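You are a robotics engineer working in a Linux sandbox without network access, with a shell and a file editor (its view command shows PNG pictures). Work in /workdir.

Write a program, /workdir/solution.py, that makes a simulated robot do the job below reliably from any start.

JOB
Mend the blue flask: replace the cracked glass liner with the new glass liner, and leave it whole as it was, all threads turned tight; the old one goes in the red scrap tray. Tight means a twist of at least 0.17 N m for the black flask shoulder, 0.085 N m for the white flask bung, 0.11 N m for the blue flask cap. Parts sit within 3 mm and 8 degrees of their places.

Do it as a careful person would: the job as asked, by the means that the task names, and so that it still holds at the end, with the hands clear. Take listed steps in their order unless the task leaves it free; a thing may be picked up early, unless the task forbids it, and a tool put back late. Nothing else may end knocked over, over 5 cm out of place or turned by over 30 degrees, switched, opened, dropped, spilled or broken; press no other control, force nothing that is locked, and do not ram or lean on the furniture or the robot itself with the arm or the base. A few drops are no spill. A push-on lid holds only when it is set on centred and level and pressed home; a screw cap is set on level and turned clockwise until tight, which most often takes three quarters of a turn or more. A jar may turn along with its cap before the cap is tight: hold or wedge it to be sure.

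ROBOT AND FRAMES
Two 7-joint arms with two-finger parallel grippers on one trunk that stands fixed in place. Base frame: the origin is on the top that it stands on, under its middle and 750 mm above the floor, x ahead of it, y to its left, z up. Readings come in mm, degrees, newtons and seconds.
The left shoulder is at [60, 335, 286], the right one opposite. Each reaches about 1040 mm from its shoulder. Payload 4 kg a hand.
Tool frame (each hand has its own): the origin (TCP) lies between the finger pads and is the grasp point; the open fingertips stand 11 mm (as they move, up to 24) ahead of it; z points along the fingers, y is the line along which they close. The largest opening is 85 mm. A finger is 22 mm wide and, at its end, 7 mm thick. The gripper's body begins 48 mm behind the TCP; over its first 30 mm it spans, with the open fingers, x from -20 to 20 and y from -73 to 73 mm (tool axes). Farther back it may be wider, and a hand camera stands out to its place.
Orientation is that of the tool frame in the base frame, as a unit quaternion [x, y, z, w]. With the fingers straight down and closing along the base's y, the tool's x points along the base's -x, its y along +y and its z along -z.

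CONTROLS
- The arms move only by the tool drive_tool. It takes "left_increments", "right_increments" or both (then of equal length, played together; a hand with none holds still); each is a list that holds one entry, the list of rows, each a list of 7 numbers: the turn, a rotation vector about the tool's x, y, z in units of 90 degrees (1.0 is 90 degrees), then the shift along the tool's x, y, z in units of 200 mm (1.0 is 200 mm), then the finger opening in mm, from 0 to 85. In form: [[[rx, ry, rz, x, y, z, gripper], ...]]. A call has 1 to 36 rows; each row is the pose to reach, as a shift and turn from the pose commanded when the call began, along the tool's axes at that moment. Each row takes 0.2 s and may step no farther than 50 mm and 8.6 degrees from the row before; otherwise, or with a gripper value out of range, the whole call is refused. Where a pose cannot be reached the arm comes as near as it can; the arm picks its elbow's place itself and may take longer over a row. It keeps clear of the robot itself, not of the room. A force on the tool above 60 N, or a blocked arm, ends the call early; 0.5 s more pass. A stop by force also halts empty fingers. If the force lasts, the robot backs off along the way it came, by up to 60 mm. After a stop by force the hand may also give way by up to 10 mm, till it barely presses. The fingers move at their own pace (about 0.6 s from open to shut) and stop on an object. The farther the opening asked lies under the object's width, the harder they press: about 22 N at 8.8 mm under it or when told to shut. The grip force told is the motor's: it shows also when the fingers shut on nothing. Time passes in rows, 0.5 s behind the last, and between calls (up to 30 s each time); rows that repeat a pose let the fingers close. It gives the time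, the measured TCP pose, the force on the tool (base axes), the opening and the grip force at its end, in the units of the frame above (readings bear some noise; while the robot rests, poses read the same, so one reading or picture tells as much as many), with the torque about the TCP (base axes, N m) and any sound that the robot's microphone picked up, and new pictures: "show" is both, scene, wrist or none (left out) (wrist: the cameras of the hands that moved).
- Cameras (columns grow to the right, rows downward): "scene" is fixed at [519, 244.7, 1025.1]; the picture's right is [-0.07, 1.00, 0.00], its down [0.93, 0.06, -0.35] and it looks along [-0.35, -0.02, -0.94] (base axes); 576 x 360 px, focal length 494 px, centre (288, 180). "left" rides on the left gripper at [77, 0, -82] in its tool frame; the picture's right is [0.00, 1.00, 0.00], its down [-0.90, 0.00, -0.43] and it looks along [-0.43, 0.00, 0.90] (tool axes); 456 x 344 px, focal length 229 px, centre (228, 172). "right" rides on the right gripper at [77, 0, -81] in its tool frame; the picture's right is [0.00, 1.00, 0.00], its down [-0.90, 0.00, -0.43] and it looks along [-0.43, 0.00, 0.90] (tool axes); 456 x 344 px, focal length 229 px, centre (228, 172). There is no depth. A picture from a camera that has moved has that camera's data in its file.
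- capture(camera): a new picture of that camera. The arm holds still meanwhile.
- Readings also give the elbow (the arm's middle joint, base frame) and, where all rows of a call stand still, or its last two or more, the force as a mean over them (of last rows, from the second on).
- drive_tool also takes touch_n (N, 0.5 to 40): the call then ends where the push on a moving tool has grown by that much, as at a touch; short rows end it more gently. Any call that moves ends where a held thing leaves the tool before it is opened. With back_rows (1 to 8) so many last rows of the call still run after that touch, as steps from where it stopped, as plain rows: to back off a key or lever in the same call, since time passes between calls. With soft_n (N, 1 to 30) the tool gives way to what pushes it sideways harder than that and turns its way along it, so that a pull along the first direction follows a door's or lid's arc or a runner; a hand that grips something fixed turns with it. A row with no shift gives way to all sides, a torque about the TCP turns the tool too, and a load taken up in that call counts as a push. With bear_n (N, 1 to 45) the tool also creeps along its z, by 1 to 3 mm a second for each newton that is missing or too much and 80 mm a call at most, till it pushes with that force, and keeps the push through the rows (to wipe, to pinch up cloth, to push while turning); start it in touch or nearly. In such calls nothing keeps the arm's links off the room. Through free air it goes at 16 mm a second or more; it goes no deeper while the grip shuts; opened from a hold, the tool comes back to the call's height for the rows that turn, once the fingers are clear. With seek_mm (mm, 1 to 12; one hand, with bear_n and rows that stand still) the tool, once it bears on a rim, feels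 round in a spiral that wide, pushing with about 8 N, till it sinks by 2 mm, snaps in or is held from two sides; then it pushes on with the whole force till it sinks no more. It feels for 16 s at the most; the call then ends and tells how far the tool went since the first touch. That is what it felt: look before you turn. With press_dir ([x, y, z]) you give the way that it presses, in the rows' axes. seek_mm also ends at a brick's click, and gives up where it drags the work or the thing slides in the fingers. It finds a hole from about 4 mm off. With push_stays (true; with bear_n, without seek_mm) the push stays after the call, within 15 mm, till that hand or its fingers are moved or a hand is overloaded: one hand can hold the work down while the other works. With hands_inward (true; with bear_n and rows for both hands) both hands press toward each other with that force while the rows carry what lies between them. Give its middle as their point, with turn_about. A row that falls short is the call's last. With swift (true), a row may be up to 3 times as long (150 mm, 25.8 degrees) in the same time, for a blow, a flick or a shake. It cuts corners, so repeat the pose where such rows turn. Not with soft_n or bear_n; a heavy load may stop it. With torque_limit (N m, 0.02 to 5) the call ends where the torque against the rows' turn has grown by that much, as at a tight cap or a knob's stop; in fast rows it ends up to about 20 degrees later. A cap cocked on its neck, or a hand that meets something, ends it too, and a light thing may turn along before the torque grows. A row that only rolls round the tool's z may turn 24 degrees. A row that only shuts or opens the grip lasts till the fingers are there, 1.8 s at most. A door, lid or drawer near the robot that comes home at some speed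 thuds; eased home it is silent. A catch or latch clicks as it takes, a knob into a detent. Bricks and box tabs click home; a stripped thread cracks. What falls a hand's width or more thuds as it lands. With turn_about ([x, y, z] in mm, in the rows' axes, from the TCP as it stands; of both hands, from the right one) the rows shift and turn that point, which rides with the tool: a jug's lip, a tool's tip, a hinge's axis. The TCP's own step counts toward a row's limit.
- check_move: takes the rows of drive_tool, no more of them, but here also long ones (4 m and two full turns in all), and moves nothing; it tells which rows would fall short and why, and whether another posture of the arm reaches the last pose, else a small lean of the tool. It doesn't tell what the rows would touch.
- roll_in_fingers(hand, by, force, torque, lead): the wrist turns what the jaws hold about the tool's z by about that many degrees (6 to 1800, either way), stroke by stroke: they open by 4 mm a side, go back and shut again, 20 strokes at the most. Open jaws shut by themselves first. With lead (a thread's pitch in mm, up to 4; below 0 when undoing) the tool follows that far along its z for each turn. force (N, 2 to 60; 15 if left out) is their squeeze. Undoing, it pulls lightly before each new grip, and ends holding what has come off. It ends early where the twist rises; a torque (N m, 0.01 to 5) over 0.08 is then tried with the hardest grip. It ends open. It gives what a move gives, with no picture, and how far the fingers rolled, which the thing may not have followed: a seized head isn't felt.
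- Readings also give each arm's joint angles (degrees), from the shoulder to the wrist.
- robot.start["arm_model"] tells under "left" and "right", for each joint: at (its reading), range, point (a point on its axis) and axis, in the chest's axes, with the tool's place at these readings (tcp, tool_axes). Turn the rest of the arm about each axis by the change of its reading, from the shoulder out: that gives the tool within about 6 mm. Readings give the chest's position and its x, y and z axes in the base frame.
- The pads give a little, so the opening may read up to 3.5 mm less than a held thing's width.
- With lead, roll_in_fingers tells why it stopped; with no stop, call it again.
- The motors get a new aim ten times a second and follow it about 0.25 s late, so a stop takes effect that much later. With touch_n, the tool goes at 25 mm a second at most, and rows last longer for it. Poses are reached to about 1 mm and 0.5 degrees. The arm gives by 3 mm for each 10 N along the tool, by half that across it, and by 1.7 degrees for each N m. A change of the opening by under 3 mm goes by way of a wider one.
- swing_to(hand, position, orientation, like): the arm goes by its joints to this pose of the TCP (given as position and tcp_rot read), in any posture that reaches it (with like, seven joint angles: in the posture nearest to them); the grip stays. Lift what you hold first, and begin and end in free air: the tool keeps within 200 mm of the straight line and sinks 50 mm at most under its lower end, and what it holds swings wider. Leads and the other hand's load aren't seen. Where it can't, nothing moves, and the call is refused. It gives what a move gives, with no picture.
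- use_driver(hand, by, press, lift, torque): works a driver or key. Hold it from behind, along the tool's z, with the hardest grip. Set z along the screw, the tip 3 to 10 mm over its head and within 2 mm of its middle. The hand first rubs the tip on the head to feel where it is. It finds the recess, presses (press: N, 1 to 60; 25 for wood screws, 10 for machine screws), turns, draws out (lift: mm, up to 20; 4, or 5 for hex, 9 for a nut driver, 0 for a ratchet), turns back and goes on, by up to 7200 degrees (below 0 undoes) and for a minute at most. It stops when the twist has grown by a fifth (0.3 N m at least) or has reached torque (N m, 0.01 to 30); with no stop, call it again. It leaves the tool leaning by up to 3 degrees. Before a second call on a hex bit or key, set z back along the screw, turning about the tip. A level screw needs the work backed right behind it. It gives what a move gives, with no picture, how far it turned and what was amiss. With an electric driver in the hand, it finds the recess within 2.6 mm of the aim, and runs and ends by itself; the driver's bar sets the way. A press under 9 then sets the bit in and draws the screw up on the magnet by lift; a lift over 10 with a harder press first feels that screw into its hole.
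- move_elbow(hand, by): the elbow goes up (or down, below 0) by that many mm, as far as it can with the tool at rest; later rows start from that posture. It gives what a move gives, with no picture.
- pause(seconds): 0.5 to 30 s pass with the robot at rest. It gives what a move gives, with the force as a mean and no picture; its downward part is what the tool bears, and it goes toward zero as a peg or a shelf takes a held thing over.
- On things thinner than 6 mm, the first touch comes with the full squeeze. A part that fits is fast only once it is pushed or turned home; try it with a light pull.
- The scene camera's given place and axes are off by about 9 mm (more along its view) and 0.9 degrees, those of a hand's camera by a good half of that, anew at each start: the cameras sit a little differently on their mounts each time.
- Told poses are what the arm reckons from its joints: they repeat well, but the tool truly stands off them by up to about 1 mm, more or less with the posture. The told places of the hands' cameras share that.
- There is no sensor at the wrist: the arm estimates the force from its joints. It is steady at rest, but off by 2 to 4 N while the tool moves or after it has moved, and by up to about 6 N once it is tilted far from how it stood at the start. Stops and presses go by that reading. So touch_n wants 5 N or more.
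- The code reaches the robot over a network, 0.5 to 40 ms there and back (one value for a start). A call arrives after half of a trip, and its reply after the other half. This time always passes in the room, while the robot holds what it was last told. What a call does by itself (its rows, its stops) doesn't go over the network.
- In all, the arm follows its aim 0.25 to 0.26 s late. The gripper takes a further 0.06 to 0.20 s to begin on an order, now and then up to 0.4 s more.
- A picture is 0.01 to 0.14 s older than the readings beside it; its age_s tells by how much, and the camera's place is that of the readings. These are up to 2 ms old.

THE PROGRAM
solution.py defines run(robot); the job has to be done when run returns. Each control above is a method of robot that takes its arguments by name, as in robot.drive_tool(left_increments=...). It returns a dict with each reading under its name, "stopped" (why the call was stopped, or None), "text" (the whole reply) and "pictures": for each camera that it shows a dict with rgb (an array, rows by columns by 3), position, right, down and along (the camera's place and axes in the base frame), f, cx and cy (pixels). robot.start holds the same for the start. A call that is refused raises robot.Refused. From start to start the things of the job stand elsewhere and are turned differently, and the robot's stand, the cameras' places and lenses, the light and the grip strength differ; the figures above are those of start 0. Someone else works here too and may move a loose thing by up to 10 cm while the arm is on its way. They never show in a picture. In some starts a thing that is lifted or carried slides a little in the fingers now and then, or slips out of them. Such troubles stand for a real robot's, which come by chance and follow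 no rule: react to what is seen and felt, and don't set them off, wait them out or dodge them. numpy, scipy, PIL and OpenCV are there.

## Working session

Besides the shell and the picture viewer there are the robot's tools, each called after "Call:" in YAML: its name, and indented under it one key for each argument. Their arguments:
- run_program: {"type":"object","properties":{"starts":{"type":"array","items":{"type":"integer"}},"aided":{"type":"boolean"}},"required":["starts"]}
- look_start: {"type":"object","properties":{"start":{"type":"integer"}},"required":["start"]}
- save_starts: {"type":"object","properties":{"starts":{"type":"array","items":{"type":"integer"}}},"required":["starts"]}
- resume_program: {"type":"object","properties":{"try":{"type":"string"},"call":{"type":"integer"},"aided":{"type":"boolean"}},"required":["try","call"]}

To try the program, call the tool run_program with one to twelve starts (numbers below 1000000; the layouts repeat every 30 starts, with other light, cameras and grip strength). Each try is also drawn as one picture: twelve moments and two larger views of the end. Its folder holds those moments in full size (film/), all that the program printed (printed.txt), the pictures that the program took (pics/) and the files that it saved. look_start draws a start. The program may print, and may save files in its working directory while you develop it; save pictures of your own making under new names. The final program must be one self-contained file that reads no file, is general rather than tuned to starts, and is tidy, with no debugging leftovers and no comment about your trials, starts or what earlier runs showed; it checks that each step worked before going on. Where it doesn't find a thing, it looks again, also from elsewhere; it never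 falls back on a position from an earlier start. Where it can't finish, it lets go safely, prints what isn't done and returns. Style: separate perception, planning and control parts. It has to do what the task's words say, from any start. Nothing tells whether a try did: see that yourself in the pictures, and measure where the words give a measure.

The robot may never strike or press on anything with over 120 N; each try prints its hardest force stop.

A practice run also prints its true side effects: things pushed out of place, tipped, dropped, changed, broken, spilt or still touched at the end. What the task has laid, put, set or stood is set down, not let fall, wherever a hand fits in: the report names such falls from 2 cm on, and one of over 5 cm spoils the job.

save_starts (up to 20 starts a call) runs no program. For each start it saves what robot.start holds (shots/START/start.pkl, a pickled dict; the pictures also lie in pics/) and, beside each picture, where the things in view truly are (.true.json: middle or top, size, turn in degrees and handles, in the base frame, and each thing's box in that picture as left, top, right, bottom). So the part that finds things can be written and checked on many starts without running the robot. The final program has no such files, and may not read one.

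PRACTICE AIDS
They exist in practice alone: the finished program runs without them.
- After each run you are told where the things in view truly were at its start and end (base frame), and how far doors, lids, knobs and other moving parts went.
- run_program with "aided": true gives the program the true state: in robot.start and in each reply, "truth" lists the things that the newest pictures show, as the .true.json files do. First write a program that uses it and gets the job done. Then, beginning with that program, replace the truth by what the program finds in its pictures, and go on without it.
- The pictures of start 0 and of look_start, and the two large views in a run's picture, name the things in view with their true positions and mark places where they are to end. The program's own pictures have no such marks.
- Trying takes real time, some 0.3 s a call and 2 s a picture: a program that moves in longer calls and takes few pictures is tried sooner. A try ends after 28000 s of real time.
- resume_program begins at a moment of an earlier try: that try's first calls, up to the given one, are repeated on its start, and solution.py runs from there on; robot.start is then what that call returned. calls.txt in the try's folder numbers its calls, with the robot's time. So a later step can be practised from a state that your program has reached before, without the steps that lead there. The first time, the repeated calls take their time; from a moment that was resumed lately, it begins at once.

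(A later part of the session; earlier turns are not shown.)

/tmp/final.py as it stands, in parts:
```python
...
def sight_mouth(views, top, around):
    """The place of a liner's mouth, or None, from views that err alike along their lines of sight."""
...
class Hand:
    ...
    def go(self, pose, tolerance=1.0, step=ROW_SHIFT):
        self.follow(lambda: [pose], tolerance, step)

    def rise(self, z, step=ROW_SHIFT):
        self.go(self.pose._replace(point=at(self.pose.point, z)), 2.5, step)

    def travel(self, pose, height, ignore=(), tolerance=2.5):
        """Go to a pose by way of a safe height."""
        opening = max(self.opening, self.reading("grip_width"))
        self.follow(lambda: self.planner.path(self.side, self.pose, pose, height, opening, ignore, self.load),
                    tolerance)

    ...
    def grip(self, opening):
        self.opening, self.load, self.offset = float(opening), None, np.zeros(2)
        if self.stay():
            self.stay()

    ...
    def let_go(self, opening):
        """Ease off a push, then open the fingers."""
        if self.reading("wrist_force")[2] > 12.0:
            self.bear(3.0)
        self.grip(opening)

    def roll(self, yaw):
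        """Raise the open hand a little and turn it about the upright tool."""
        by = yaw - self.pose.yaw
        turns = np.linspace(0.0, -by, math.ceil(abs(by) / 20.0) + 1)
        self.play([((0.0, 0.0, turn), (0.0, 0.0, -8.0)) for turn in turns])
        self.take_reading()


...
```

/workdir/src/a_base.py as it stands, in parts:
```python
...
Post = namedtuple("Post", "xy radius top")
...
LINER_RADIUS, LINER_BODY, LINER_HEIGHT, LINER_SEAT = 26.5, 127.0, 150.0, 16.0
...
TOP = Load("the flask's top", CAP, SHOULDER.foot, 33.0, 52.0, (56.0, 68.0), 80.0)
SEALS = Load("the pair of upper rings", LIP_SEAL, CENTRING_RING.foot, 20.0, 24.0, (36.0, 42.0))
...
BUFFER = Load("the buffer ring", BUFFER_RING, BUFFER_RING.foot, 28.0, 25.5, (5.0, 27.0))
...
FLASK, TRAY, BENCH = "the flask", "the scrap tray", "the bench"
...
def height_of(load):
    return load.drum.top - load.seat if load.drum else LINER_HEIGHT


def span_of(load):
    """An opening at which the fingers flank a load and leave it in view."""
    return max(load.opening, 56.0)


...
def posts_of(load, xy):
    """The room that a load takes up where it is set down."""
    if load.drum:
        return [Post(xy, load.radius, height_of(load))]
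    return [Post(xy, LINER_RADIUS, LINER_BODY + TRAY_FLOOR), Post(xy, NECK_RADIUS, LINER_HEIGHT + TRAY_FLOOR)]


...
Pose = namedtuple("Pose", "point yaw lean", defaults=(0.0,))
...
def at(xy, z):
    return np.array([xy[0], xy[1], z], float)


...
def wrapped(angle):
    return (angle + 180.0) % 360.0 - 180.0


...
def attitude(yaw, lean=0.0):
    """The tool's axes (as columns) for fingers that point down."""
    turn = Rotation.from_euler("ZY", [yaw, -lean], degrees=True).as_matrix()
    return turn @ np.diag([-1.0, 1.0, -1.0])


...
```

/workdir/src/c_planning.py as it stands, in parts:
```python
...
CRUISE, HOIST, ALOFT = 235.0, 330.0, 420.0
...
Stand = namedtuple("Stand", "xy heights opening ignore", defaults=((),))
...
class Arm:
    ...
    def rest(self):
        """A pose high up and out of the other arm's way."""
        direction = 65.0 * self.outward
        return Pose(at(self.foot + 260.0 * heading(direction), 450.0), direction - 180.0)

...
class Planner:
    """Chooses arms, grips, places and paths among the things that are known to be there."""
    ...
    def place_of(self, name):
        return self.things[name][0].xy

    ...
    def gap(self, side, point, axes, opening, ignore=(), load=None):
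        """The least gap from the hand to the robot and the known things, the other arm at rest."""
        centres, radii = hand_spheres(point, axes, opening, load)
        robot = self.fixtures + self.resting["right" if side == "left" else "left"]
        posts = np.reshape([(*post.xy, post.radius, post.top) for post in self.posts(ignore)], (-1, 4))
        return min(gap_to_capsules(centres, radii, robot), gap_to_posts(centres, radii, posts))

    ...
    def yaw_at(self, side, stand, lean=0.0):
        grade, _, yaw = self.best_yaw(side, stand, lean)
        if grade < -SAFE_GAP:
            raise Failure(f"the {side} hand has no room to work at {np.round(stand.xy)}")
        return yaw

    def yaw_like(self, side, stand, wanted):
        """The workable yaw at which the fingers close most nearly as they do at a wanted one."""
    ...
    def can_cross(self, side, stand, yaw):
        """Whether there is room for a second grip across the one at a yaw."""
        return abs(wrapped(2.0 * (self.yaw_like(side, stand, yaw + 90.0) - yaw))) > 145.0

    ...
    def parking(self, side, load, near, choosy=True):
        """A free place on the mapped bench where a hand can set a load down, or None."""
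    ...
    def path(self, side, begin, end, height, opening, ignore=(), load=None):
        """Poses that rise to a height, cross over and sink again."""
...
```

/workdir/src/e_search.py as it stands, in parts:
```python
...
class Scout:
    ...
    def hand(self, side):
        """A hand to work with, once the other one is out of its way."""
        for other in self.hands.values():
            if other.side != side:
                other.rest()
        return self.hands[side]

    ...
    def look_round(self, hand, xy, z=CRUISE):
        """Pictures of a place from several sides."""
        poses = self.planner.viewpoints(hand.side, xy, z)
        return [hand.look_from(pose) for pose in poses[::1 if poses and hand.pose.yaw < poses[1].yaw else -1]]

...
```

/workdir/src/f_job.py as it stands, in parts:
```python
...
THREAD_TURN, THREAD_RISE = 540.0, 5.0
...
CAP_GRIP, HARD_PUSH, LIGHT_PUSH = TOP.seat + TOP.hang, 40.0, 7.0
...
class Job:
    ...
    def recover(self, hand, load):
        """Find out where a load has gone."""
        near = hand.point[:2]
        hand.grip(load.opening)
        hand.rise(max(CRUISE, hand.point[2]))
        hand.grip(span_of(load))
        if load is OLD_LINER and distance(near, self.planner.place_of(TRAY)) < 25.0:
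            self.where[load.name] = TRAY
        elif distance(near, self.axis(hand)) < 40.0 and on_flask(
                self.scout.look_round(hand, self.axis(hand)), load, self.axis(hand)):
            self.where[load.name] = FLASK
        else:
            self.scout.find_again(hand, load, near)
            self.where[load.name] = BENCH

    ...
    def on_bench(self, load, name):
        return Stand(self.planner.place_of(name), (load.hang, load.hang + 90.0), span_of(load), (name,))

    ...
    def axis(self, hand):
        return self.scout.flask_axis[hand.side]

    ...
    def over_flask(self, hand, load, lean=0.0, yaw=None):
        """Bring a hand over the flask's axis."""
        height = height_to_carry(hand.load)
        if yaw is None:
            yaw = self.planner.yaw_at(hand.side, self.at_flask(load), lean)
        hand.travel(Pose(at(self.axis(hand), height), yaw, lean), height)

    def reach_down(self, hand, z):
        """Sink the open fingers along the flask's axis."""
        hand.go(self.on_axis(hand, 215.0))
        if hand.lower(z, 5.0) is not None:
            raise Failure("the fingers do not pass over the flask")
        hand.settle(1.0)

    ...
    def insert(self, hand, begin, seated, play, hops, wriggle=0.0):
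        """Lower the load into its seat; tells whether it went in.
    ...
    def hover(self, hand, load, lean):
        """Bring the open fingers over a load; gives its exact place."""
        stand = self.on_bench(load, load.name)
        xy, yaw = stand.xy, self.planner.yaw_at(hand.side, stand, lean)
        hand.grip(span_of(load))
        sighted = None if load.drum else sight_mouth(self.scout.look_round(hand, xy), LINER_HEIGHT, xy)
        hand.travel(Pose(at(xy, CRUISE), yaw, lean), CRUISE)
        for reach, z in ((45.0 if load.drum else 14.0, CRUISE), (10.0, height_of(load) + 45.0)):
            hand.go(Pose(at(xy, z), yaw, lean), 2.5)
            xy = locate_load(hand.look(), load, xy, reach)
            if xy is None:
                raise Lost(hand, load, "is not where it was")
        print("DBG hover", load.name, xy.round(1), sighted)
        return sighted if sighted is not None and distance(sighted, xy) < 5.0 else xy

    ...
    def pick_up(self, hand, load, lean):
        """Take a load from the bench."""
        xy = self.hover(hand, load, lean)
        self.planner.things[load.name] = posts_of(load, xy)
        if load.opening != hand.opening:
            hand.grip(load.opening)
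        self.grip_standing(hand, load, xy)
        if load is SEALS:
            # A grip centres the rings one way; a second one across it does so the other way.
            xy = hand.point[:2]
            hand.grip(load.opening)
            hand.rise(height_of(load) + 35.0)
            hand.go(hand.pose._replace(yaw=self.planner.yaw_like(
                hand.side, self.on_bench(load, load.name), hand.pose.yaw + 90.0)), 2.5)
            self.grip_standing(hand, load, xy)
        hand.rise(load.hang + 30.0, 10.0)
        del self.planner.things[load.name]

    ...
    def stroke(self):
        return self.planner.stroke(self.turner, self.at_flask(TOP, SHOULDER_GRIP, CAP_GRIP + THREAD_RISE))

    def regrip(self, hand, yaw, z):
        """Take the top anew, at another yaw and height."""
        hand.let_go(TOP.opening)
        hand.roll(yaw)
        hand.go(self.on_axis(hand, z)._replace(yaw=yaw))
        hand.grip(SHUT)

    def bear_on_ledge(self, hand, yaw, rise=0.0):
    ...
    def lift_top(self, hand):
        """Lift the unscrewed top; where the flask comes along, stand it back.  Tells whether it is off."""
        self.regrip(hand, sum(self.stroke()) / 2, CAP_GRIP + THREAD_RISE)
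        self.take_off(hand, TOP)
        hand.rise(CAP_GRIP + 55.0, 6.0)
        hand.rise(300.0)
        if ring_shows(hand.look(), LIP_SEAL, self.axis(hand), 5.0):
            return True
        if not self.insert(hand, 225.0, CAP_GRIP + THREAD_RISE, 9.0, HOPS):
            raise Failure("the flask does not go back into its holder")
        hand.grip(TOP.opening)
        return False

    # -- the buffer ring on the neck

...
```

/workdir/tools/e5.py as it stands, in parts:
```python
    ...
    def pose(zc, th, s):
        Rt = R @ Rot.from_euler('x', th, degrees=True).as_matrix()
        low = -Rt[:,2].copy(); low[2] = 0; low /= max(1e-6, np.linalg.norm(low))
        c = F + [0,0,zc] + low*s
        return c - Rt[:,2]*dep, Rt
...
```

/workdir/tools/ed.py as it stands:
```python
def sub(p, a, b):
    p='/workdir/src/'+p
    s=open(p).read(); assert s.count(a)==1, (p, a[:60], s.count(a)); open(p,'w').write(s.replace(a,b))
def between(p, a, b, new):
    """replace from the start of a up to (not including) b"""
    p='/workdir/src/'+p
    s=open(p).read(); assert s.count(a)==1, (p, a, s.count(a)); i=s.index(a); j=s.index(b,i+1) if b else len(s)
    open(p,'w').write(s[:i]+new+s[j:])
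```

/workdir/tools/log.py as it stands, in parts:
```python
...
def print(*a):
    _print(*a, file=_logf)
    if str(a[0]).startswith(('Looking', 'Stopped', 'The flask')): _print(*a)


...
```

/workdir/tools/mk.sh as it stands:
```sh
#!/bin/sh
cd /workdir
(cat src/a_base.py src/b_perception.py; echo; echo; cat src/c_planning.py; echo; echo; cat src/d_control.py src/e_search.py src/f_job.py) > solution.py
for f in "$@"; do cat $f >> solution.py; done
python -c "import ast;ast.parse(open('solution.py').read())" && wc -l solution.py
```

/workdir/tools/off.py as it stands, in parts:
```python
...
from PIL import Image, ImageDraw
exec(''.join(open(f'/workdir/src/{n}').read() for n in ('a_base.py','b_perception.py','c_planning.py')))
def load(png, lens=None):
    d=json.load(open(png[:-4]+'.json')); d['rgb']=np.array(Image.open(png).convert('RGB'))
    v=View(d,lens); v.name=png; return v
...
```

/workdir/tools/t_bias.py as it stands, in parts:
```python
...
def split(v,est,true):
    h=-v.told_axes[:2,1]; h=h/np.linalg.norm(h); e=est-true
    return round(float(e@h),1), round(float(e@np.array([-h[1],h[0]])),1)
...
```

```bash
cd /workdir && cat src/a_base.py src/e_search.py; for s in 120 125 124; do echo == $s; tail -n 14 runs/073_start$s/log.txt | cut -c1-330; done
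```

```text
"""Mend the vacuum flask: swap its cracked glass liner for the new one.

The shoulder is unscrewed together with the bung and the cap that sit tight on
it, the three rings are laid aside, the liners are exchanged, and everything
goes back in reverse order.  Lengths are in mm, angles in degrees.
"""
import math
from collections import namedtuple
from contextlib import suppress

import cv2
import numpy as np
from scipy import ndimage, optimize
from scipy.spatial import cKDTree
from scipy.spatial.transform import Rotation

# ----------------------------------------------------------------------------
# The parts
# ----------------------------------------------------------------------------

# An upright round part: its colour, its radius and that of its bore, the
# heights of its foot and top, its taper and the bevel of its top edge.
Drum = namedtuple("Drum", "colour radius bore foot top taper bevel", defaults=(0.0, 0.0))

# The room that something takes up on the bench.
Post = namedtuple("Post", "xy radius top")

# The parts as they sit in the whole flask, which stands in its holder.
CAP = Drum("blue", 30.0, 0.0, 147.0, 195.0, 1.5, 2.5)
SHOULDER = Drum("black", 32.0, 0.0, 120.0, 147.0)
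CASE = Drum("blue", 30.0, 27.5, 40.0, 130.0)
LIP_SEAL = Drum("orange", 20.0, 13.0, 158.0, 169.0)
CENTRING_RING = Drum("yellow", 20.0, 17.0, 148.0, 158.0)
BUFFER_RING = Drum("green", 20.0, 17.0, 139.0, 148.0)

LINER_RADIUS, LINER_BODY, LINER_HEIGHT, LINER_SEAT = 26.5, 127.0, 150.0, 16.0
NECK_RADIUS, MOUTH_RADIUS = 16.2, 12.4
NECK_TOP = LINER_SEAT + LINER_HEIGHT
TRAY_RIM, TRAY_FLOOR, PLATE_TOP = 35.0, 4.0, 12.0

# What the hand carries as one piece: the part by which it is seen, the height of
# its foot in the flask, its radius, how far that foot hangs under the TCP, the
# range of the fingers' width on it, and the openings that let it go and hold it.
Load = namedtuple("Load", "name drum seat radius hang widths opening hold", defaults=(56.0, 0.0))
TOP = Load("the flask's top", CAP, SHOULDER.foot, 33.0, 52.0, (56.0, 68.0), 80.0)
SEALS = Load("the pair of upper rings", LIP_SEAL, CENTRING_RING.foot, 20.0, 24.0, (36.0, 42.0))
# The buffer ring is soft.  Gripped across it squashes flat; held from inside it stays round.
BUFFER = Load("the buffer ring", BUFFER_RING, BUFFER_RING.foot, 28.0, 25.5, (5.0, 27.0))
BUFFER_BY_BORE = BUFFER._replace(radius=20.0, hang=29.0, widths=(12.0, 18.0), opening=3.0, hold=15.5)
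BUFFER_BY_WALL = BUFFER._replace(radius=37.0, hang=26.5, widths=(2.5, 10.0), opening=30.0)
OLD_LINER = Load("the cracked liner", None, LINER_SEAT, LINER_RADIUS, 151.0, (30.0, 36.0))
NEW_LINER = OLD_LINER._replace(name="the new liner")
FLASK, TRAY, BENCH = "the flask", "the scrap tray", "the bench"


def lowered(drum, by):
    """The same part, standing so much lower."""
    return drum._replace(foot=drum.foot - by, top=drum.top - by)


def height_of(load):
    return load.drum.top - load.seat if load.drum else LINER_HEIGHT


def span_of(load):
    """An opening at which the fingers flank a load and leave it in view."""
    return max(load.opening, 56.0)


def flask_posts(xy, top):
    """The holder's plate and collar, and what stands in it up to a height."""
    return [Post(xy, 72.0, PLATE_TOP), Post(xy, 42.0, CASE.foot), Post(xy, SHOULDER.radius, top)]


def posts_of(load, xy):
    """The room that a load takes up where it is set down."""
    if load.drum:
        return [Post(xy, load.radius, height_of(load))]
    return [Post(xy, LINER_RADIUS, LINER_BODY + TRAY_FLOOR), Post(xy, NECK_RADIUS, LINER_HEIGHT + TRAY_FLOOR)]


class Failure(Exception):
    """A step could not be done."""


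class Lost(Failure):
    """A load is not where a hand had it or looked for it."""

    def __init__(self, hand, load, how):
        super().__init__(f"{load.name} {how}")
        self.hand, self.load = hand, load


# ----------------------------------------------------------------------------
# Geometry
# ----------------------------------------------------------------------------

UP = np.array([0.0, 0.0, 1.0])

# A place of the TCP.  The hand camera looks toward `yaw`; `lean` tips the
# fingers that way, about the line along which they close.
Pose = namedtuple("Pose", "point yaw lean", defaults=(0.0,))

# How a ring rests: the place of its middle, its tilt and the heading of its low side.
Perch = namedtuple("Perch", "middle tilt toward")


def at(xy, z):
    return np.array([xy[0], xy[1], z], float)


def heading(angle):
    return np.array([math.cos(math.radians(angle)), math.sin(math.radians(angle))])


def rotated(vector, angle):
    return vector[0] * heading(angle) + vector[1] * heading(angle + 90.0)


def bearing(vector):
    return math.degrees(math.atan2(vector[1], vector[0]))


def wrapped(angle):
    return (angle + 180.0) % 360.0 - 180.0


def distance(a, b):
    return float(np.linalg.norm(np.asarray(a, float) - np.asarray(b, float)))


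def attitude(yaw, lean=0.0):
    """The tool's axes (as columns) for fingers that point down."""
    turn = Rotation.from_euler("ZY", [yaw, -lean], degrees=True).as_matrix()
    return turn @ np.diag([-1.0, 1.0, -1.0])


def turn_between(a, b):
    """The rotation vector from axes a to axes b, in the axes a."""
    return Rotation.from_matrix(a.T @ b).as_rotvec(degrees=True)




# ----------------------------------------------------------------------------
# Looking for things
# ----------------------------------------------------------------------------

class Scout:
    """Moves the cameras about, and tells the planner what they have found."""

    def __init__(self, link, planner):
        self.link, self.planner = link, planner
        self.hands = {side: Hand(link, planner, side) for side in planner.arms}
        self.flask_axis = {}        # as each hand has measured it
        self.overview = []

    def hand(self, side):
        """A hand to work with, once the other one is out of its way."""
        for other in self.hands.values():
            if other.side != side:
                other.rest()
        return self.hands[side]

    def search(self, what, spot, views, near, sides, last_resort=lambda: None):
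        """Add pictures from one place after another until spot(views) finds something."""
        found = spot(views) if views else None
        for side in sides:
            for pose in self.planner.lookouts(side, near):
                if found is not None:
                    return found
                if all(distance(view.told_place, camera_at(pose)) > 25.0 for view in views):
                    views.append(self.hand(side).look_from(pose))
                    found = spot(views)
        found = last_resort() if found is None else found
        if found is None:
            raise Failure(f"{what} is nowhere to be seen")
        return found

    def survey(self):
        """Find the flask, the new liner and the tray, and map the rest of the bench."""
        views = [View(self.link.readings["pictures"]["scene"])]
        for hand in sorted(self.hands.values(), key=lambda hand: -hand.arm.outward * hand.point[1]):
            hand.rest()
        views.append(self.link.look("scene"))
        xy = self.search(FLASK, spot_flask, views, (0.0, 0.0), list(self.hands))
        self.planner.things[FLASK] = flask_posts(xy, CAP.top)
        for side in self.planner.sides_by_distance(xy):
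            self.study_flask(side)
        if not self.flask_axis:
            raise Failure("the flask cannot be made out from close by")
        xy = self.planner.place_of(FLASK)
        self.find_liner(NEW_LINER, self.overview, xy, (250.0, 480.0))
        self.find_tray(self.overview, xy, (250.0, 520.0), list(self.flask_axis))
        self.map_clutter()

    def study_flask(self, side):
        """Measure the flask's axis from all round, and with it how the hand's camera sits."""
        xy, views = self.planner.place_of(FLASK), []
        for z, order in ((HOIST, 1), (CRUISE, -1)):
            for pose in self.planner.viewpoints(side, xy, z)[::order]:
                views.append(self.hand(side).look_from(pose))
            if not views:
                return
            places = grid(xy, 110.0, 4.0)
            xy, _ = peak(places, sum(drum_likeness(view, CAP, places) for view in views))
            xy, share = fit_outline(views, CAP, xy, calibrate=True)
            if share < 0.25:
                return
            self.planner.things[FLASK] = flask_posts(xy, CAP.top)
        self.flask_axis[side] = xy
        self.overview += views

    def look_round(self, hand, xy, z=CRUISE):
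        """Pictures of a place from several sides."""
        poses = self.planner.viewpoints(hand.side, xy, z)
        return [hand.look_from(pose) for pose in poses[::1 if poses and hand.pose.yaw < poses[1].yaw else -1]]

    def study_neck(self, hand):
        """Pictures of the open flask.  Its axis is taken anew: the case has play in its holder."""
        hand.grip(span_of(BUFFER))
        views = self.look_round(hand, self.flask_axis[hand.side])
        xy = sight_mouth(views, NECK_TOP, self.flask_axis[hand.side])
        print("DBG neck", xy)
        if xy is not None:
            self.flask_axis[hand.side] = xy
        return views

    def buffer_perch(self, hand):
        """How the buffer ring rests on the neck, or None."""
        views = self.study_neck(hand)
        return find_perch(views, BUFFER_RING, self.flask_axis[hand.side])

    def map_clutter(self):
        self.planner.take_clutter(clutter_of(self.overview, self.planner.fixtures))

    def find_liner(self, load, views, near, reach):
        def spot(views):
            elsewhere = [post for post in self.planner.posts([load.name]) if post.top > PLATE_TOP] + [MAST_RING]
            return spot_liner(views, near, reach, elsewhere, clutter_of(views, self.planner.fixtures))

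        sides = [side for side in self.planner.sides_by_distance(near) if side in self.flask_axis]
        self.planner.things[load.name] = posts_of(load, self.search(load.name, spot, views, near, sides))

    def find_tray(self, views, near, reach, sides):
        xy = self.search(TRAY, lambda views: spot_tray(views, near, reach), views, near, sides)
        self.planner.things[TRAY] = posts_of(OLD_LINER, xy)

    def find_again(self, hand, load, near):
        """Look for a load that has come to stand somewhere on the bench, beginning near a place."""
        def spot(views):
            return spot_drum(views, lowered(load.drum, load.seat), near, 300.0, flask)

        views, flask = self.look_round(hand, near, HOIST), self.planner.things[FLASK][1:]
        if load.drum is None:
            return self.find_liner(load, views, near, 300.0)
        self.planner.things[load.name] = posts_of(load, self.search(load.name, spot, views, near, [hand.side]))

    def find_parking(self, side, load):
        """Pick a free place on the bench for a load, and keep it free."""
        def spot(_):
            self.map_clutter()
            return self.planner.parking(side, load, near)

        near = self.planner.place_of(FLASK)
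        unseen = (near + self.planner.arms[side].foot + (300.0, 0.0)) / 2
        xy = self.search(f"a free place for {load.name}", spot, self.overview, unseen, [side],
                         lambda: self.planner.parking(side, load, near, choosy=False))
        self.planner.things[load.name] = posts_of(load, xy)
== 120
#259 [560.2] r n=5  p=[300.0, 157.9, 55.7] yaw=18 tilt=0.4 F=[1.5, -1.3, 1.0] w=55.6 e=[-1, 85, 319]   right hand out of reach, approached as far as the arm can: row 1 (row 1: joint 7 at its end (1 is at the shoul
#260 [561.1] move_r n=0 {'by': 252.4760168873064} p=[300.0, 157.9, 55.7] yaw=18 tilt=0.4 F=[1.4, -1.6, 1.0] w=55.6 e=[-1, 85, 319]   right hand out of reach, approached as far as the arm can: row 1
#261 [561.8] r n=1  p=[300.1, 157.9, 55.7] yaw=18 tilt=0.4 F=[1.3, -1.5, 1.0] w=55.6 e=[-1, 85, 319]   
#262 [563.0] r n=36  p=[298.3, 157.4, 127.3] yaw=19 tilt=0.2 F=[1.4, -0.6, 0.7] w=55.6 e=[10, 84, 334]   right hand out of reach, approached as far as the arm can: row 3 (row 3: joint 7 at its end (1 is at the shoul
#263 [563.8] move_r n=0 {'by': 268.75910591665297} p=[298.2, 157.5, 127.3] yaw=19 tilt=0.2 F=[1.3, -0.5, 0.5] w=55.6 e=[10, 84, 334]   right hand out of reach, approached as far as the arm can: row 1
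#264 [564.8] r n=36  p=[298.0, 155.1, 187.0] yaw=19 tilt=0.2 F=[0.3, 0.6, 0.3] w=55.6 e=[26, 83, 357]   right hand out of reach, approached as far as the arm can: row 2 (row 2: joint 6, 7 at its end (1 is at the sh
#265 [565.6] move_r n=0 {'by': 266.0760782663847} p=[298.2, 155.1, 186.7] yaw=19 tilt=0.2 F=[0.2, 0.6, 0.3] w=55.6 e=[26, 84, 356]   right hand out of reach, approached as far as the arm can: row 1
#266 [566.4] r n=36  p=[298.4, 153.3, 206.2] yaw=19 tilt=0.3 F=[0.2, 0.3, 0.1] w=55.6 e=[26, 79, 376]   right hand out of reach, approached as far as the arm can: row 1 (row 1: joint 6, 7 at its end (1 is at the sh
#267 [567.2] move_r n=0 {'by': 252.11266471575323} p=[298.5, 153.4, 205.9] yaw=19 tilt=0.2 F=[0.2, 0.4, 0.0] w=55.6 e=[26, 79, 376]   right hand out of reach, approached as far as the arm can: row 1
#268 [568.0] r n=36  p=[297.9, 151.2, 228.3] yaw=20 tilt=0.6 F=[2.0, 0.9, 0.7] w=55.6 e=[25, 74, 397]   right hand out of reach, approached as far as the arm can: row 1 (row 1: joint 6, 7 at its end (1 is at the sh
#269 [568.8] move_r n=0 {'by': 237.9277081792793} p=[298.1, 151.0, 228.3] yaw=20 tilt=0.5 F=[1.8, 0.8, 0.7] w=55.6 e=[25, 74, 397]   right hand out of reach, approached as far as the arm can: row 1
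#270 [569.6] r n=35  p=[299.1, 148.5, 246.7] yaw=20 tilt=0.8 F=[0.8, -0.6, 0.6] w=56.0 e=[26, 69, 416]   right hand out of reach, approached as far as the arm can: row 1 (row 1: joint 6, 7 at its end (1 is at the sh
#271 [570.4] move_r n=0 {'by': 223.68172088405402} p=[299.0, 148.5, 246.2] yaw=20 tilt=0.8 F=[1.0, -0.2, 0.6] w=55.6 e=[27, 69, 414]   right hand out of reach, approached as far as the arm can: row 1
Stopped: the right arm is held up on its way: out of reach. Not done: put the upper rings back; put the top back; screw the shoulder tight; make sure that the cap is tight.
== 125
#278 [583.8] l n=2  p=[268.0, -107.4, 27.7] yaw=-15 tilt=0.1 F=[-0.8, -0.6, -1.4] w=39.2 e=[-30, -58, 422]   
#279 [585.5] l n=5 {'touch_n': 7.0} p=[267.9, -107.3, 23.7] yaw=-15 tilt=0.0 F=[0.0, -0.2, 0.8] w=39.2 e=[-30, -58, 420]  STOP the force on the tool changed by as much 
#280 [586.7] l n=1  p=[267.9, -107.3, 23.7] yaw=-15 tilt=0.0 F=[-0.1, -0.6, -0.3] w=56.5 e=[-30, -58, 420]   
#281 [587.4] l n=36  p=[268.1, -108.0, 54.7] yaw=-15 tilt=0.2 F=[-1.2, -0.7, -1.1] w=56.5 e=[-34, -53, 433]   left hand out of reach, approached as far as the arm can: row 1 (row 1: the arm would meet the robot's body; s
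#282 [588.2] move_l n=0 {'by': 168.6198274765435} p=[268.3, -107.7, 54.3] yaw=-15 tilt=0.0 F=[-0.9, -0.7, -0.9] w=56.5 e=[-34, -53, 432]   left hand out of reach, approached as far as the arm can: row 1
#283 [589.0] l n=36  p=[268.3, -107.7, 54.4] yaw=-15 tilt=0.0 F=[-1.1, -0.7, -0.9] w=56.5 e=[-34, -53, 432]   left hand out of reach, approached as far as the arm can: row 1 (row 1: the arm would meet the robot's body; s
#284 [589.8] move_l n=0 {'by': 169.2762015504809} p=[268.3, -107.7, 54.4] yaw=-15 tilt=0.0 F=[-1.0, -0.4, -0.8] w=56.5 e=[-34, -53, 432]   left hand out of reach, approached as far as the arm can: row 1
#285 [590.6] l n=36  p=[268.3, -107.7, 54.4] yaw=-15 tilt=0.0 F=[-1.1, -0.4, -1.0] w=56.5 e=[-34, -53, 432]   left hand out of reach, approached as far as the arm can: row 1 (row 1: the arm would meet the robot's body; s
#286 [591.4] move_l n=0 {'by': 169.2762015504809} p=[268.3, -107.7, 54.4] yaw=-15 tilt=0.0 F=[-1.0, -0.4, -0.8] w=56.5 e=[-34, -53, 432]   left hand out of reach, approached as far as the arm can: row 1
#287 [592.1] l n=36  p=[268.3, -107.7, 54.4] yaw=-15 tilt=0.0 F=[-1.0, -0.6, -0.7] w=56.5 e=[-34, -53, 432]   left hand out of reach, approached as far as the arm can: row 1 (row 1: the arm would meet the robot's body; s
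#288 [593.0] move_l n=0 {'by': 169.2762015504809} p=[268.3, -107.7, 54.4] yaw=-15 tilt=0.0 F=[-0.8, -0.6, -0.6] w=56.5 e=[-34, -53, 432]   left hand out of reach, approached as far as the arm can: row 1
#289 [593.7] l n=36  p=[268.3, -107.7, 54.4] yaw=-15 tilt=0.0 F=[-0.9, -0.7, -0.7] w=56.5 e=[-34, -53, 432]   left hand out of reach, approached as far as the arm can: row 1 (row 1: the arm would meet the robot's body; s
#290 [594.5] move_l n=0 {'by': 169.2762015504809} p=[268.3, -107.7, 54.4] yaw=-15 tilt=0.0 F=[-0.7, -0.7, -0.7] w=56.5 e=[-34, -53, 432]   left hand out of reach, approached as far as the arm can: row 1
Stopped: the left arm is held up on its way: out of reach. Not done: put the upper rings back; put the top back; screw the shoulder tight; make sure that the cap is tight.
== 124
#285 [593.5] r n=19  p=[174.9, 350.9, 217.2] yaw=-110 tilt=0.6 F=[0.7, 0.8, -0.2] w=80.0 e=[147, 41, 462]   right hand out of reach, approached as far as the arm can: row 1 (row 1: the arm would meet the other arm; sho
#286 [594.3] move_r n=0 {'by': 8.831500081306785} p=[174.9, 350.9, 217.2] yaw=-110 tilt=0.6 F=[0.8, 0.9, -0.1] w=80.0 e=[147, 41, 462]   
#287 [595.0] r n=1  p=[174.9, 350.9, 217.2] yaw=-110 tilt=0.6 F=[0.9, 0.7, 0.2] w=80.0 e=[147, 41, 462]   
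#288 [596.0] r n=36  p=[174.9, 350.9, 217.2] yaw=-110 tilt=0.6 F=[0.9, 0.9, 0.3] w=80.0 e=[147, 41, 462]   right hand out of reach, approached as far as the arm can: row 1 (row 1: the arm would meet the other arm; sho
#289 [596.8] move_r n=0 {'by': 8.831500081306785} p=[174.9, 350.9, 217.2] yaw=-110 tilt=0.6 F=[0.9, 0.8, 0.2] w=80.0 e=[147, 41, 462]   
#290 [597.8] r n=36  p=[174.9, 350.9, 217.2] yaw=-110 tilt=0.6 F=[0.9, 0.5, 0.3] w=80.0 e=[147, 41, 462]   right hand out of reach, approached as far as the arm can: row 1 (row 1: the arm would meet the other arm; sho
#291 [598.6] move_r n=0 {'by': 8.831500081306785} p=[174.9, 350.9, 217.2] yaw=-110 tilt=0.6 F=[1.0, 0.4, 0.1] w=80.0 e=[147, 41, 462]   
#292 [599.6] r n=36  p=[174.9, 350.9, 217.2] yaw=-110 tilt=0.6 F=[0.9, 0.5, 0.0] w=80.0 e=[147, 41, 462]   right hand out of reach, approached as far as the arm can: row 1 (row 1: the arm would meet the other arm; sho
#293 [600.4] move_r n=0 {'by': 8.831500081306785} p=[174.9, 350.9, 217.2] yaw=-110 tilt=0.6 F=[1.0, 0.4, 0.0] w=80.0 e=[147, 41, 462]   
#294 [601.4] r n=36  p=[174.9, 350.9, 217.2] yaw=-110 tilt=0.6 F=[1.1, 0.5, -0.1] w=80.0 e=[147, 41, 462]   right hand out of reach, approached as far as the arm can: row 1 (row 1: the arm would meet the other arm; sho
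#295 [602.2] move_r n=0 {'by': 8.831500081306785} p=[174.9, 350.9, 217.2] yaw=-110 tilt=0.6 F=[1.0, 0.4, -0.1] w=80.0 e=[147, 41, 462]   
#296 [603.2] r n=36  p=[174.9, 350.9, 217.2] yaw=-110 tilt=0.6 F=[0.8, 0.4, -0.1] w=80.0 e=[147, 41, 462]   right hand out of reach, approached as far as the arm can: row 1 (row 1: the arm would meet the other arm; sho
#297 [604.0] move_r n=0 {'by': 8.831500081306785} p=[174.9, 350.9, 217.2] yaw=-110 tilt=0.6 F=[0.7, 0.4, 0.1] w=80.0 e=[147, 41, 462]   
Stopped: the right arm is held up on its way: out of reach. Not done: put the top back; screw the shoulder tight; make sure that the cap is tight.
```

```bash
cd /workdir && cat > /tmp/e1.py <<'EOF'
from ed import *
sub('f_job.py','''            hand.rise(height_of(load) + 35.0)
            hand.go(hand.pose._replace(yaw=self.planner.yaw_like(
                hand.side, self.on_bench(load, load.name), hand.pose.yaw + 90.0)), 2.5)
''','''            across = self.planner.yaw_like(hand.side, self.on_bench(load, load.name), hand.pose.yaw + 90.0)
            hand.travel(Pose(at(xy, height_of(load) + 45.0), across), CRUISE, (load.name,))
''')
sub('f_job.py','''        hand.grip(span_of(load))
        sighted = None if load.drum else sight_mouth(self.scout.look_round(hand, xy), LINER_HEIGHT, xy)
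        hand.travel(Pose(at(xy, CRUISE), yaw, lean), CRUISE)
''','''        sighted = None
        if not load.drum:
            hand.grip(span_of(load))
            sighted = sight_mouth(self.scout.look_round(hand, xy), LINER_HEIGHT, xy)
        hand.travel(Pose(at(xy, CRUISE), yaw, lean), CRUISE)
        if hand.opening != span_of(load):
            hand.grip(span_of(load))
''')
sub('c_planning.py','''        return abs(wrapped(2.0 * (self.yaw_like(side, stand, yaw + 90.0) - yaw))) > 145.0''',
'''        return abs(abs(self.yaw_like(side, stand, yaw + 90.0) - yaw) - 90.0) < 18.0''')
EOF
PYTHONPATH=tools python /tmp/e1.py && tools/mk.sh tools/log.py && cat > /tmp/park2.py <<'EOF'
import sys,time; sys.path.insert(0,'tools')
from off import *
from multiprocessing import Pool
def one(f):
    s=int(f.split('start')[1].split('/')[0])
    start=pickle.load(open(f'shots/{s%30}/start.pkl','rb'))
    st=pickle.load(open(f,'rb'))
    P=Planner(start); P.things={n:[Post(*p) for p in g] for n,g in st['things'].items()}; P.clutter=st['clutter'].astype(float)
    side=st['job']['turner']; old=P.place_of(SEALS.name); oldb=P.place_of(BUFFER.name)
    del P.things[SEALS.name], P.things[BUFFER.name]
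    t=time.time(); xy=P.parking(side,SEALS,P.place_of(FLASK)); t=time.time()-t
    if xy is None: return f'{s} {side} {old} None {t:.1f}'
    stand=Stand(xy,(24,114),56,(SEALS.name,)); y=P.yaw_at(side,stand); y2=P.yaw_like(side,stand,y+90)
    P.things[SEALS.name]=posts_of(SEALS,xy); b=P.parking(side,BUFFER,P.place_of(FLASK))
    y_=P.yaw_at(side,stand); y2_=P.yaw_like(side,stand,y_+90)
    ex=''
    if s==124:
        fx=P.place_of(FLASK)
        ex=str([(yw,[round(P.gap(side,at(fx,z),attitude(yw),o,(FLASK,)),1) for o,z in((56,215),(80,177),(80,217),(80,235))]) for yw in range(-200,20,10)])+str(P.stroke(side,Stand(fx,(159.5,177),80,(FLASK,))))
    return ' '.join(map(str,(s,side,old,xy,round(t,1),int(y),int(y2),'|',int(y_),int(y2_),oldb,b,ex)))
with Pool(4) as p:
    for r in p.imap(one,sorted(glob.glob('runs/073_start*/state1.pkl')+glob.glob('runs/067_start*/state1.pkl'))): print(r)
EOF
nproc; time python /tmp/park2.py
```

```text
1905 solution.py
2
100 right [302. -96.] [302. -96.] 0.2 -55 -130 | -55 -130 [170.  48.] [170.  48.] 
101 right [362. 120.] None 6.7
102 left [ 386. -168.] [ 386. -168.] 0.2 -236 -326 | -236 -326 [302. -84.] [302. -84.] 
103 right [ 338. -288.] [ 338. -288.] 0.2 -171 -81 | -171 -81 [ 278. -156.] [ 278. -156.] 
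104 right [266.  12.] [266.  12.] 1.4 -21 -121 | -21 -121 [ 398. -468.] [ 398. -468.] 
105 right [266.  12.] [ 374. -408.] 2.2 -103 -193 | -103 -193 [ 398. -396.] [266.  12.] 
106 left [ 266. -108.] [ 266. -108.] 0.2 -144 -234 | -144 -234 [326. -24.] [326. -24.] 
107 right [326.   0.] [278. -84.] 1.7 -131 -221 | -131 -221 [266. -84.] [326.  12.] 
108 left [302. 648.] [302. 648.] 0.2 -57 -142 | -57 -142 [134. 792.] [134. 792.] 
109 left [278. -36.] [338.  24.] 0.4 -97 -187 | -97 -187 [362.  48.] None 
110 left [ 278. -216.] [290.  72.] 0.4 -218 -308 | -218 -308 [278.  72.] [158.  72.] 
111 left [ 278. -132.] [ 278. -132.] 0.2 -154 -244 | -154 -244 [170. -60.] [170. -60.] 
112 right [122.  60.] [122.  60.] 1.0 -179 -89 | -179 -89 [ 314. -192.] [ 314. -192.] 
113 left [170. -72.] [170. -72.] 0.2 -124 -214 | -124 -214 [302. -24.] [302. -24.] 
120 right [302. 156.] [302. 144.] 0.2 -27 -117 | -27 -117 [314.  48.] [314.  36.] 
121 left [ 134. -144.] [ 182. -168.] 0.6 -256 -331 | -256 -331 [ 218. -204.] [350. 252.] 
122 left [290. 108.] [290. 108.] 0.9 -123 -228 | -123 -228 [ 278. -180.] [ 278. -180.] 
123 left [ 278. -132.] [ 278. -132.] 0.2 -124 -214 | -124 -214 [ 302. -240.] [ 302. -240.] 
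124 right [ 98. 132.] [ 98. 132.] 0.2 -154 -64 | -154 -64 [ 302. -120.] [ 302. -120.] [(-200, [23.1, 16.1, 23.3, 24.8]), (-190, [21.1, 14.2, 21.2, 22.7]), (-180, [19.8, 13.0, 19.9, 21.3]), (-170, [19.2, 12.6, 19.4, 20.7]), (-160, [19.5, 13.0, 19.6, 20.9]), (-150, [20.5, 14.2, 20.7, 21.8]), (-140, [22.3, 16.1, 22.5, 23.6]), (-130, [20.4, 18.7, 18.9, 19.2]), (-120, [12.3, 9.7, 9.7, 10.0]), (-110, [5.2, 1.3, 1.3, 1.6]), (-100, [-0.6, -5.5, -5.5, -5.1]), (-90, [-4.3, -10.0, -10.0, -9.6]), (-80, [-5.6, -11.6, -11.6, -11.2]), (-70, [-4.3, -10.0, -10.0, -9.6]), (-60, [-0.6, -5.5, -5.5, -5.2]), (-50, [5.1, 1.3, 1.3, 1.6]), (-40, [4.4, 0.5, 4.6, 6.5]), (-30, [-3.4, -7.0, -3.2, -1.4]), (-20, [-8.3, -12.3, -8.1, -6.5]), (-10, [-18.1, -25.0, -17.9, -15.9]), (0, [-28.1, -34.7, -27.9, -26.1]), (10, [-32.6, -38.6, -32.5, -31.1])](np.float64(-214.71903913108866), np.float64(-124.71903913108866))
125 left [ 266. -108.] [242. -96.] 0.4 -136 -226 | -136 -226 [ 278. -288.] [ 278. -288.] 
126 left [242.  84.] [242.  84.] 0.2 -133 -223 | -133 -223 [158. -84.] [158. -84.] 
127 right [290. -48.] [290. -48.] 0.2 -139 -229 | -139 -229 [ 398. -408.] [ 398. -408.] 
128 left [290. 600.] [290. 600.] 0.2 -220 -130 | -220 -130 [194. 828.] [194. 828.] 
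129 right [290. -96.] [290. -96.] 0.2 -224 -134 | -224 -134 [302. 132.] [302. 132.] 
real	0m10.099s
user	0m18.683s
sys	0m0.188s
```

```bash
cd /workdir && cat > /tmp/e2.py <<'EOF'
from ed import *
sub('c_planning.py','''        return abs(abs(self.yaw_like(side, stand, yaw + 90.0) - yaw) - 90.0) < 18.0''',
'''        return abs(wrapped(2.0 * (self.yaw_like(side, stand, yaw + 90.0) - yaw))) > 145.0''')
sub('f_job.py','''    def regrip(self, hand, yaw, z):''','''    def mid_stroke(self):
        return sum(self.stroke()) / 2

    def reach_for_top(self, hand):
        """Bring the open fingers down round the cap."""
        hand.travel(Pose(at(self.axis(hand), CRUISE), self.mid_stroke()), CRUISE)
        hand.grip(TOP.opening)
        self.reach_down(hand, CAP_GRIP + THREAD_RISE)

    def regrip(self, hand, yaw, z):''')
sub('f_job.py','self.regrip(hand, sum(self.stroke()) / 2, CAP_GRIP','self.regrip(hand, self.mid_stroke(), CAP_GRIP')
sub('f_job.py','''            hand.grip(TOP.opening)
            self.over_flask(hand, TOP, yaw=self.stroke()[0])
            self.reach_down(hand, CAP_GRIP + THREAD_RISE)
''','''            self.reach_for_top(hand)
''')
sub('f_job.py','''        hand.grip(TOP.opening)
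        self.over_flask(hand, TOP, yaw=high)
        self.reach_down(hand, CAP_GRIP + THREAD_RISE)
''','''        self.reach_for_top(hand)
''')
sub('f_job.py','''        hand.let_go(TOP.opening)
        hand.rise(CRUISE)
        hand.rest()
''','''        hand.let_go(TOP.opening)
        hand.roll(self.mid_stroke())
        hand.rise(CRUISE)
        hand.rest()
''')
sub('f_job.py','''        hand.travel(Pose(at(self.axis(hand), CRUISE), self.mid_stroke()), CRUISE)
        hand.grip(TOP.opening)
''','''        hand.grip(TOP.opening)
        self.over_flask(hand, TOP, yaw=self.mid_stroke())
''')
EOF
PYTHONPATH=tools python /tmp/e2.py && tools/mk.sh tools/log.py && sed -i "s/if xy is None: return f'{s} {side} {old} None {t:.1f}'/if xy is None: xy=P.parking(side,SEALS,P.place_of(FLASK),False); print('last resort',s)/; s/if s==124/if s==0/" /tmp/park2.py && sed -i "s/b=P.parking(side,BUFFER,P.place_of(FLASK))/b=P.parking(side,BUFFER,P.place_of(FLASK)); b=b if b is not None else ('lr',P.parking(side,BUFFER,P.place_of(FLASK),False))/" /tmp/park2.py && python /tmp/park2.py
```

```text
1911 solution.py
last resort 101
100 right [302. -96.] [302. -96.] 0.2 -55 -130 | -55 -130 [170.  48.] [170.  48.] 
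101 right [362. 120.] [362. 120.] 6.2 -13 6 | -13 6 [ 302. -120.] [ 302. -120.] 
102 left [ 386. -168.] [ 386. -168.] 0.2 -236 -326 | -236 -326 [302. -84.] [302. -84.] 
103 right [ 338. -288.] [ 338. -288.] 0.2 -171 -81 | -171 -81 [ 278. -156.] [ 278. -156.] 
104 right [266.  12.] [266.  12.] 1.4 -21 -121 | -21 -121 [ 398. -468.] [ 398. -468.] 
105 right [266.  12.] [ 374. -408.] 2.0 -103 -193 | -103 -193 [ 398. -396.] [266.  12.] 
106 left [ 266. -108.] [ 266. -108.] 0.2 -144 -234 | -144 -234 [326. -24.] [326. -24.] 
107 right [326.   0.] [278. -84.] 1.7 -131 -221 | -131 -221 [266. -84.] [326.  12.] 
108 left [302. 648.] [302. 648.] 0.2 -57 -142 | -57 -142 [134. 792.] [134. 792.] 
109 left [278. -36.] [338.  24.] 0.4 -97 -187 | -97 -187 [362.  48.] ('lr', array([  62., -108.])) 
110 left [ 278. -216.] [290.  72.] 0.4 -218 -308 | -218 -308 [278.  72.] [158.  72.] 
111 left [ 278. -132.] [ 278. -132.] 0.1 -154 -244 | -154 -244 [170. -60.] [170. -60.] 
112 right [122.  60.] [122.  60.] 0.9 -179 -89 | -179 -89 [ 314. -192.] [ 314. -192.] 
113 left [170. -72.] [170. -72.] 0.1 -124 -214 | -124 -214 [302. -24.] [302. -24.] 
120 right [302. 156.] [302. 144.] 0.3 -27 -117 | -27 -117 [314.  48.] [314.  36.] 
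121 left [ 134. -144.] [ 182. -168.] 0.6 -256 -331 | -256 -331 [ 218. -204.] [350. 252.] 
122 left [290. 108.] [290. 108.] 0.9 -123 -228 | -123 -228 [ 278. -180.] [ 278. -180.] 
123 left [ 278. -132.] [ 278. -132.] 0.2 -124 -214 | -124 -214 [ 302. -240.] [ 302. -240.] 
124 right [ 98. 132.] [ 98. 132.] 0.2 -154 -64 | -154 -64 [ 302. -120.] [ 302. -120.] 
125 left [ 266. -108.] [ 266. -108.] 0.2 -114 -374 | -114 -374 [ 278. -288.] [ 278. -288.] 
126 left [242.  84.] [242.  84.] 0.1 -133 -223 | -133 -223 [158. -84.] [158. -84.] 
127 right [290. -48.] [290. -48.] 0.2 -139 -229 | -139 -229 [ 398. -408.] [ 398. -408.] 
128 left [290. 600.] [290. 600.] 0.2 -220 -130 | -220 -130 [194. 828.] [194. 828.] 
129 right [290. -96.] [290. -96.] 0.2 -224 -134 | -224 -134 [302. 132.] [302. 132.] 
```

```bash
cd /workdir && cat > /tmp/e3.py <<'EOF'
from ed import *
sub('c_planning.py','''        return abs(wrapped(2.0 * (self.yaw_like(side, stand, yaw + 90.0) - yaw))) > 145.0''',
'''        return abs(abs(self.yaw_like(side, stand, yaw + 90.0) - yaw) - 90.0) < 18.0''')
EOF
PYTHONPATH=tools python /tmp/e3.py && cp -r src src_bak8 && tools/mk.sh tools/log.py && diff -r src_bak7 src; python -m pyflakes solution.py 2>&1 | head
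```

```text
1911 solution.py
diff -r src_bak7/c_planning.py src/c_planning.py
204c204
<         return abs(wrapped(2.0 * (self.yaw_like(side, stand, yaw + 90.0) - yaw))) > 145.0
---
>         return abs(abs(self.yaw_like(side, stand, yaw + 90.0) - yaw) - 90.0) < 18.0
diff -r src_bak7/f_job.py src/f_job.py
206,207c206,209
<         hand.grip(span_of(load))
<         sighted = None if load.drum else sight_mouth(self.scout.look_round(hand, xy), LINER_HEIGHT, xy)
---
>         sighted = None
>         if not load.drum:
>             hand.grip(span_of(load))
>             sighted = sight_mouth(self.scout.look_round(hand, xy), LINER_HEIGHT, xy)
208a211,212
>         if hand.opening != span_of(load):
>             hand.grip(span_of(load))
237,239c241,242
<             hand.rise(height_of(load) + 35.0)
<             hand.go(hand.pose._replace(yaw=self.planner.yaw_like(
<                 hand.side, self.on_bench(load, load.name), hand.pose.yaw + 90.0)), 2.5)
---
>             across = self.planner.yaw_like(hand.side, self.on_bench(load, load.name), hand.pose.yaw + 90.0)
>             hand.travel(Pose(at(xy, height_of(load) + 45.0), across), CRUISE, (load.name,))
264a268,276
>     def mid_stroke(self):
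>         return sum(self.stroke()) / 2
> 
>     def reach_for_top(self, hand):
>         """Bring the open fingers down round the cap."""
>         hand.grip(TOP.opening)
>         self.over_flask(hand, TOP, yaw=self.mid_stroke())
>         self.reach_down(hand, CAP_GRIP + THREAD_RISE)
> 
308c320
<         self.regrip(hand, sum(self.stroke()) / 2, CAP_GRIP + THREAD_RISE)
---
>         self.regrip(hand, self.mid_stroke(), CAP_GRIP + THREAD_RISE)
427,429c439
<             hand.grip(TOP.opening)
<             self.over_flask(hand, TOP, yaw=self.stroke()[0])
<             self.reach_down(hand, CAP_GRIP + THREAD_RISE)
---
>             self.reach_for_top(hand)
547,549c557
<         hand.grip(TOP.opening)
<         self.over_flask(hand, TOP, yaw=high)
<         self.reach_down(hand, CAP_GRIP + THREAD_RISE)
---
>         self.reach_for_top(hand)
576a585
>         hand.roll(self.mid_stroke())
python3.13: No module named pyflakes
```

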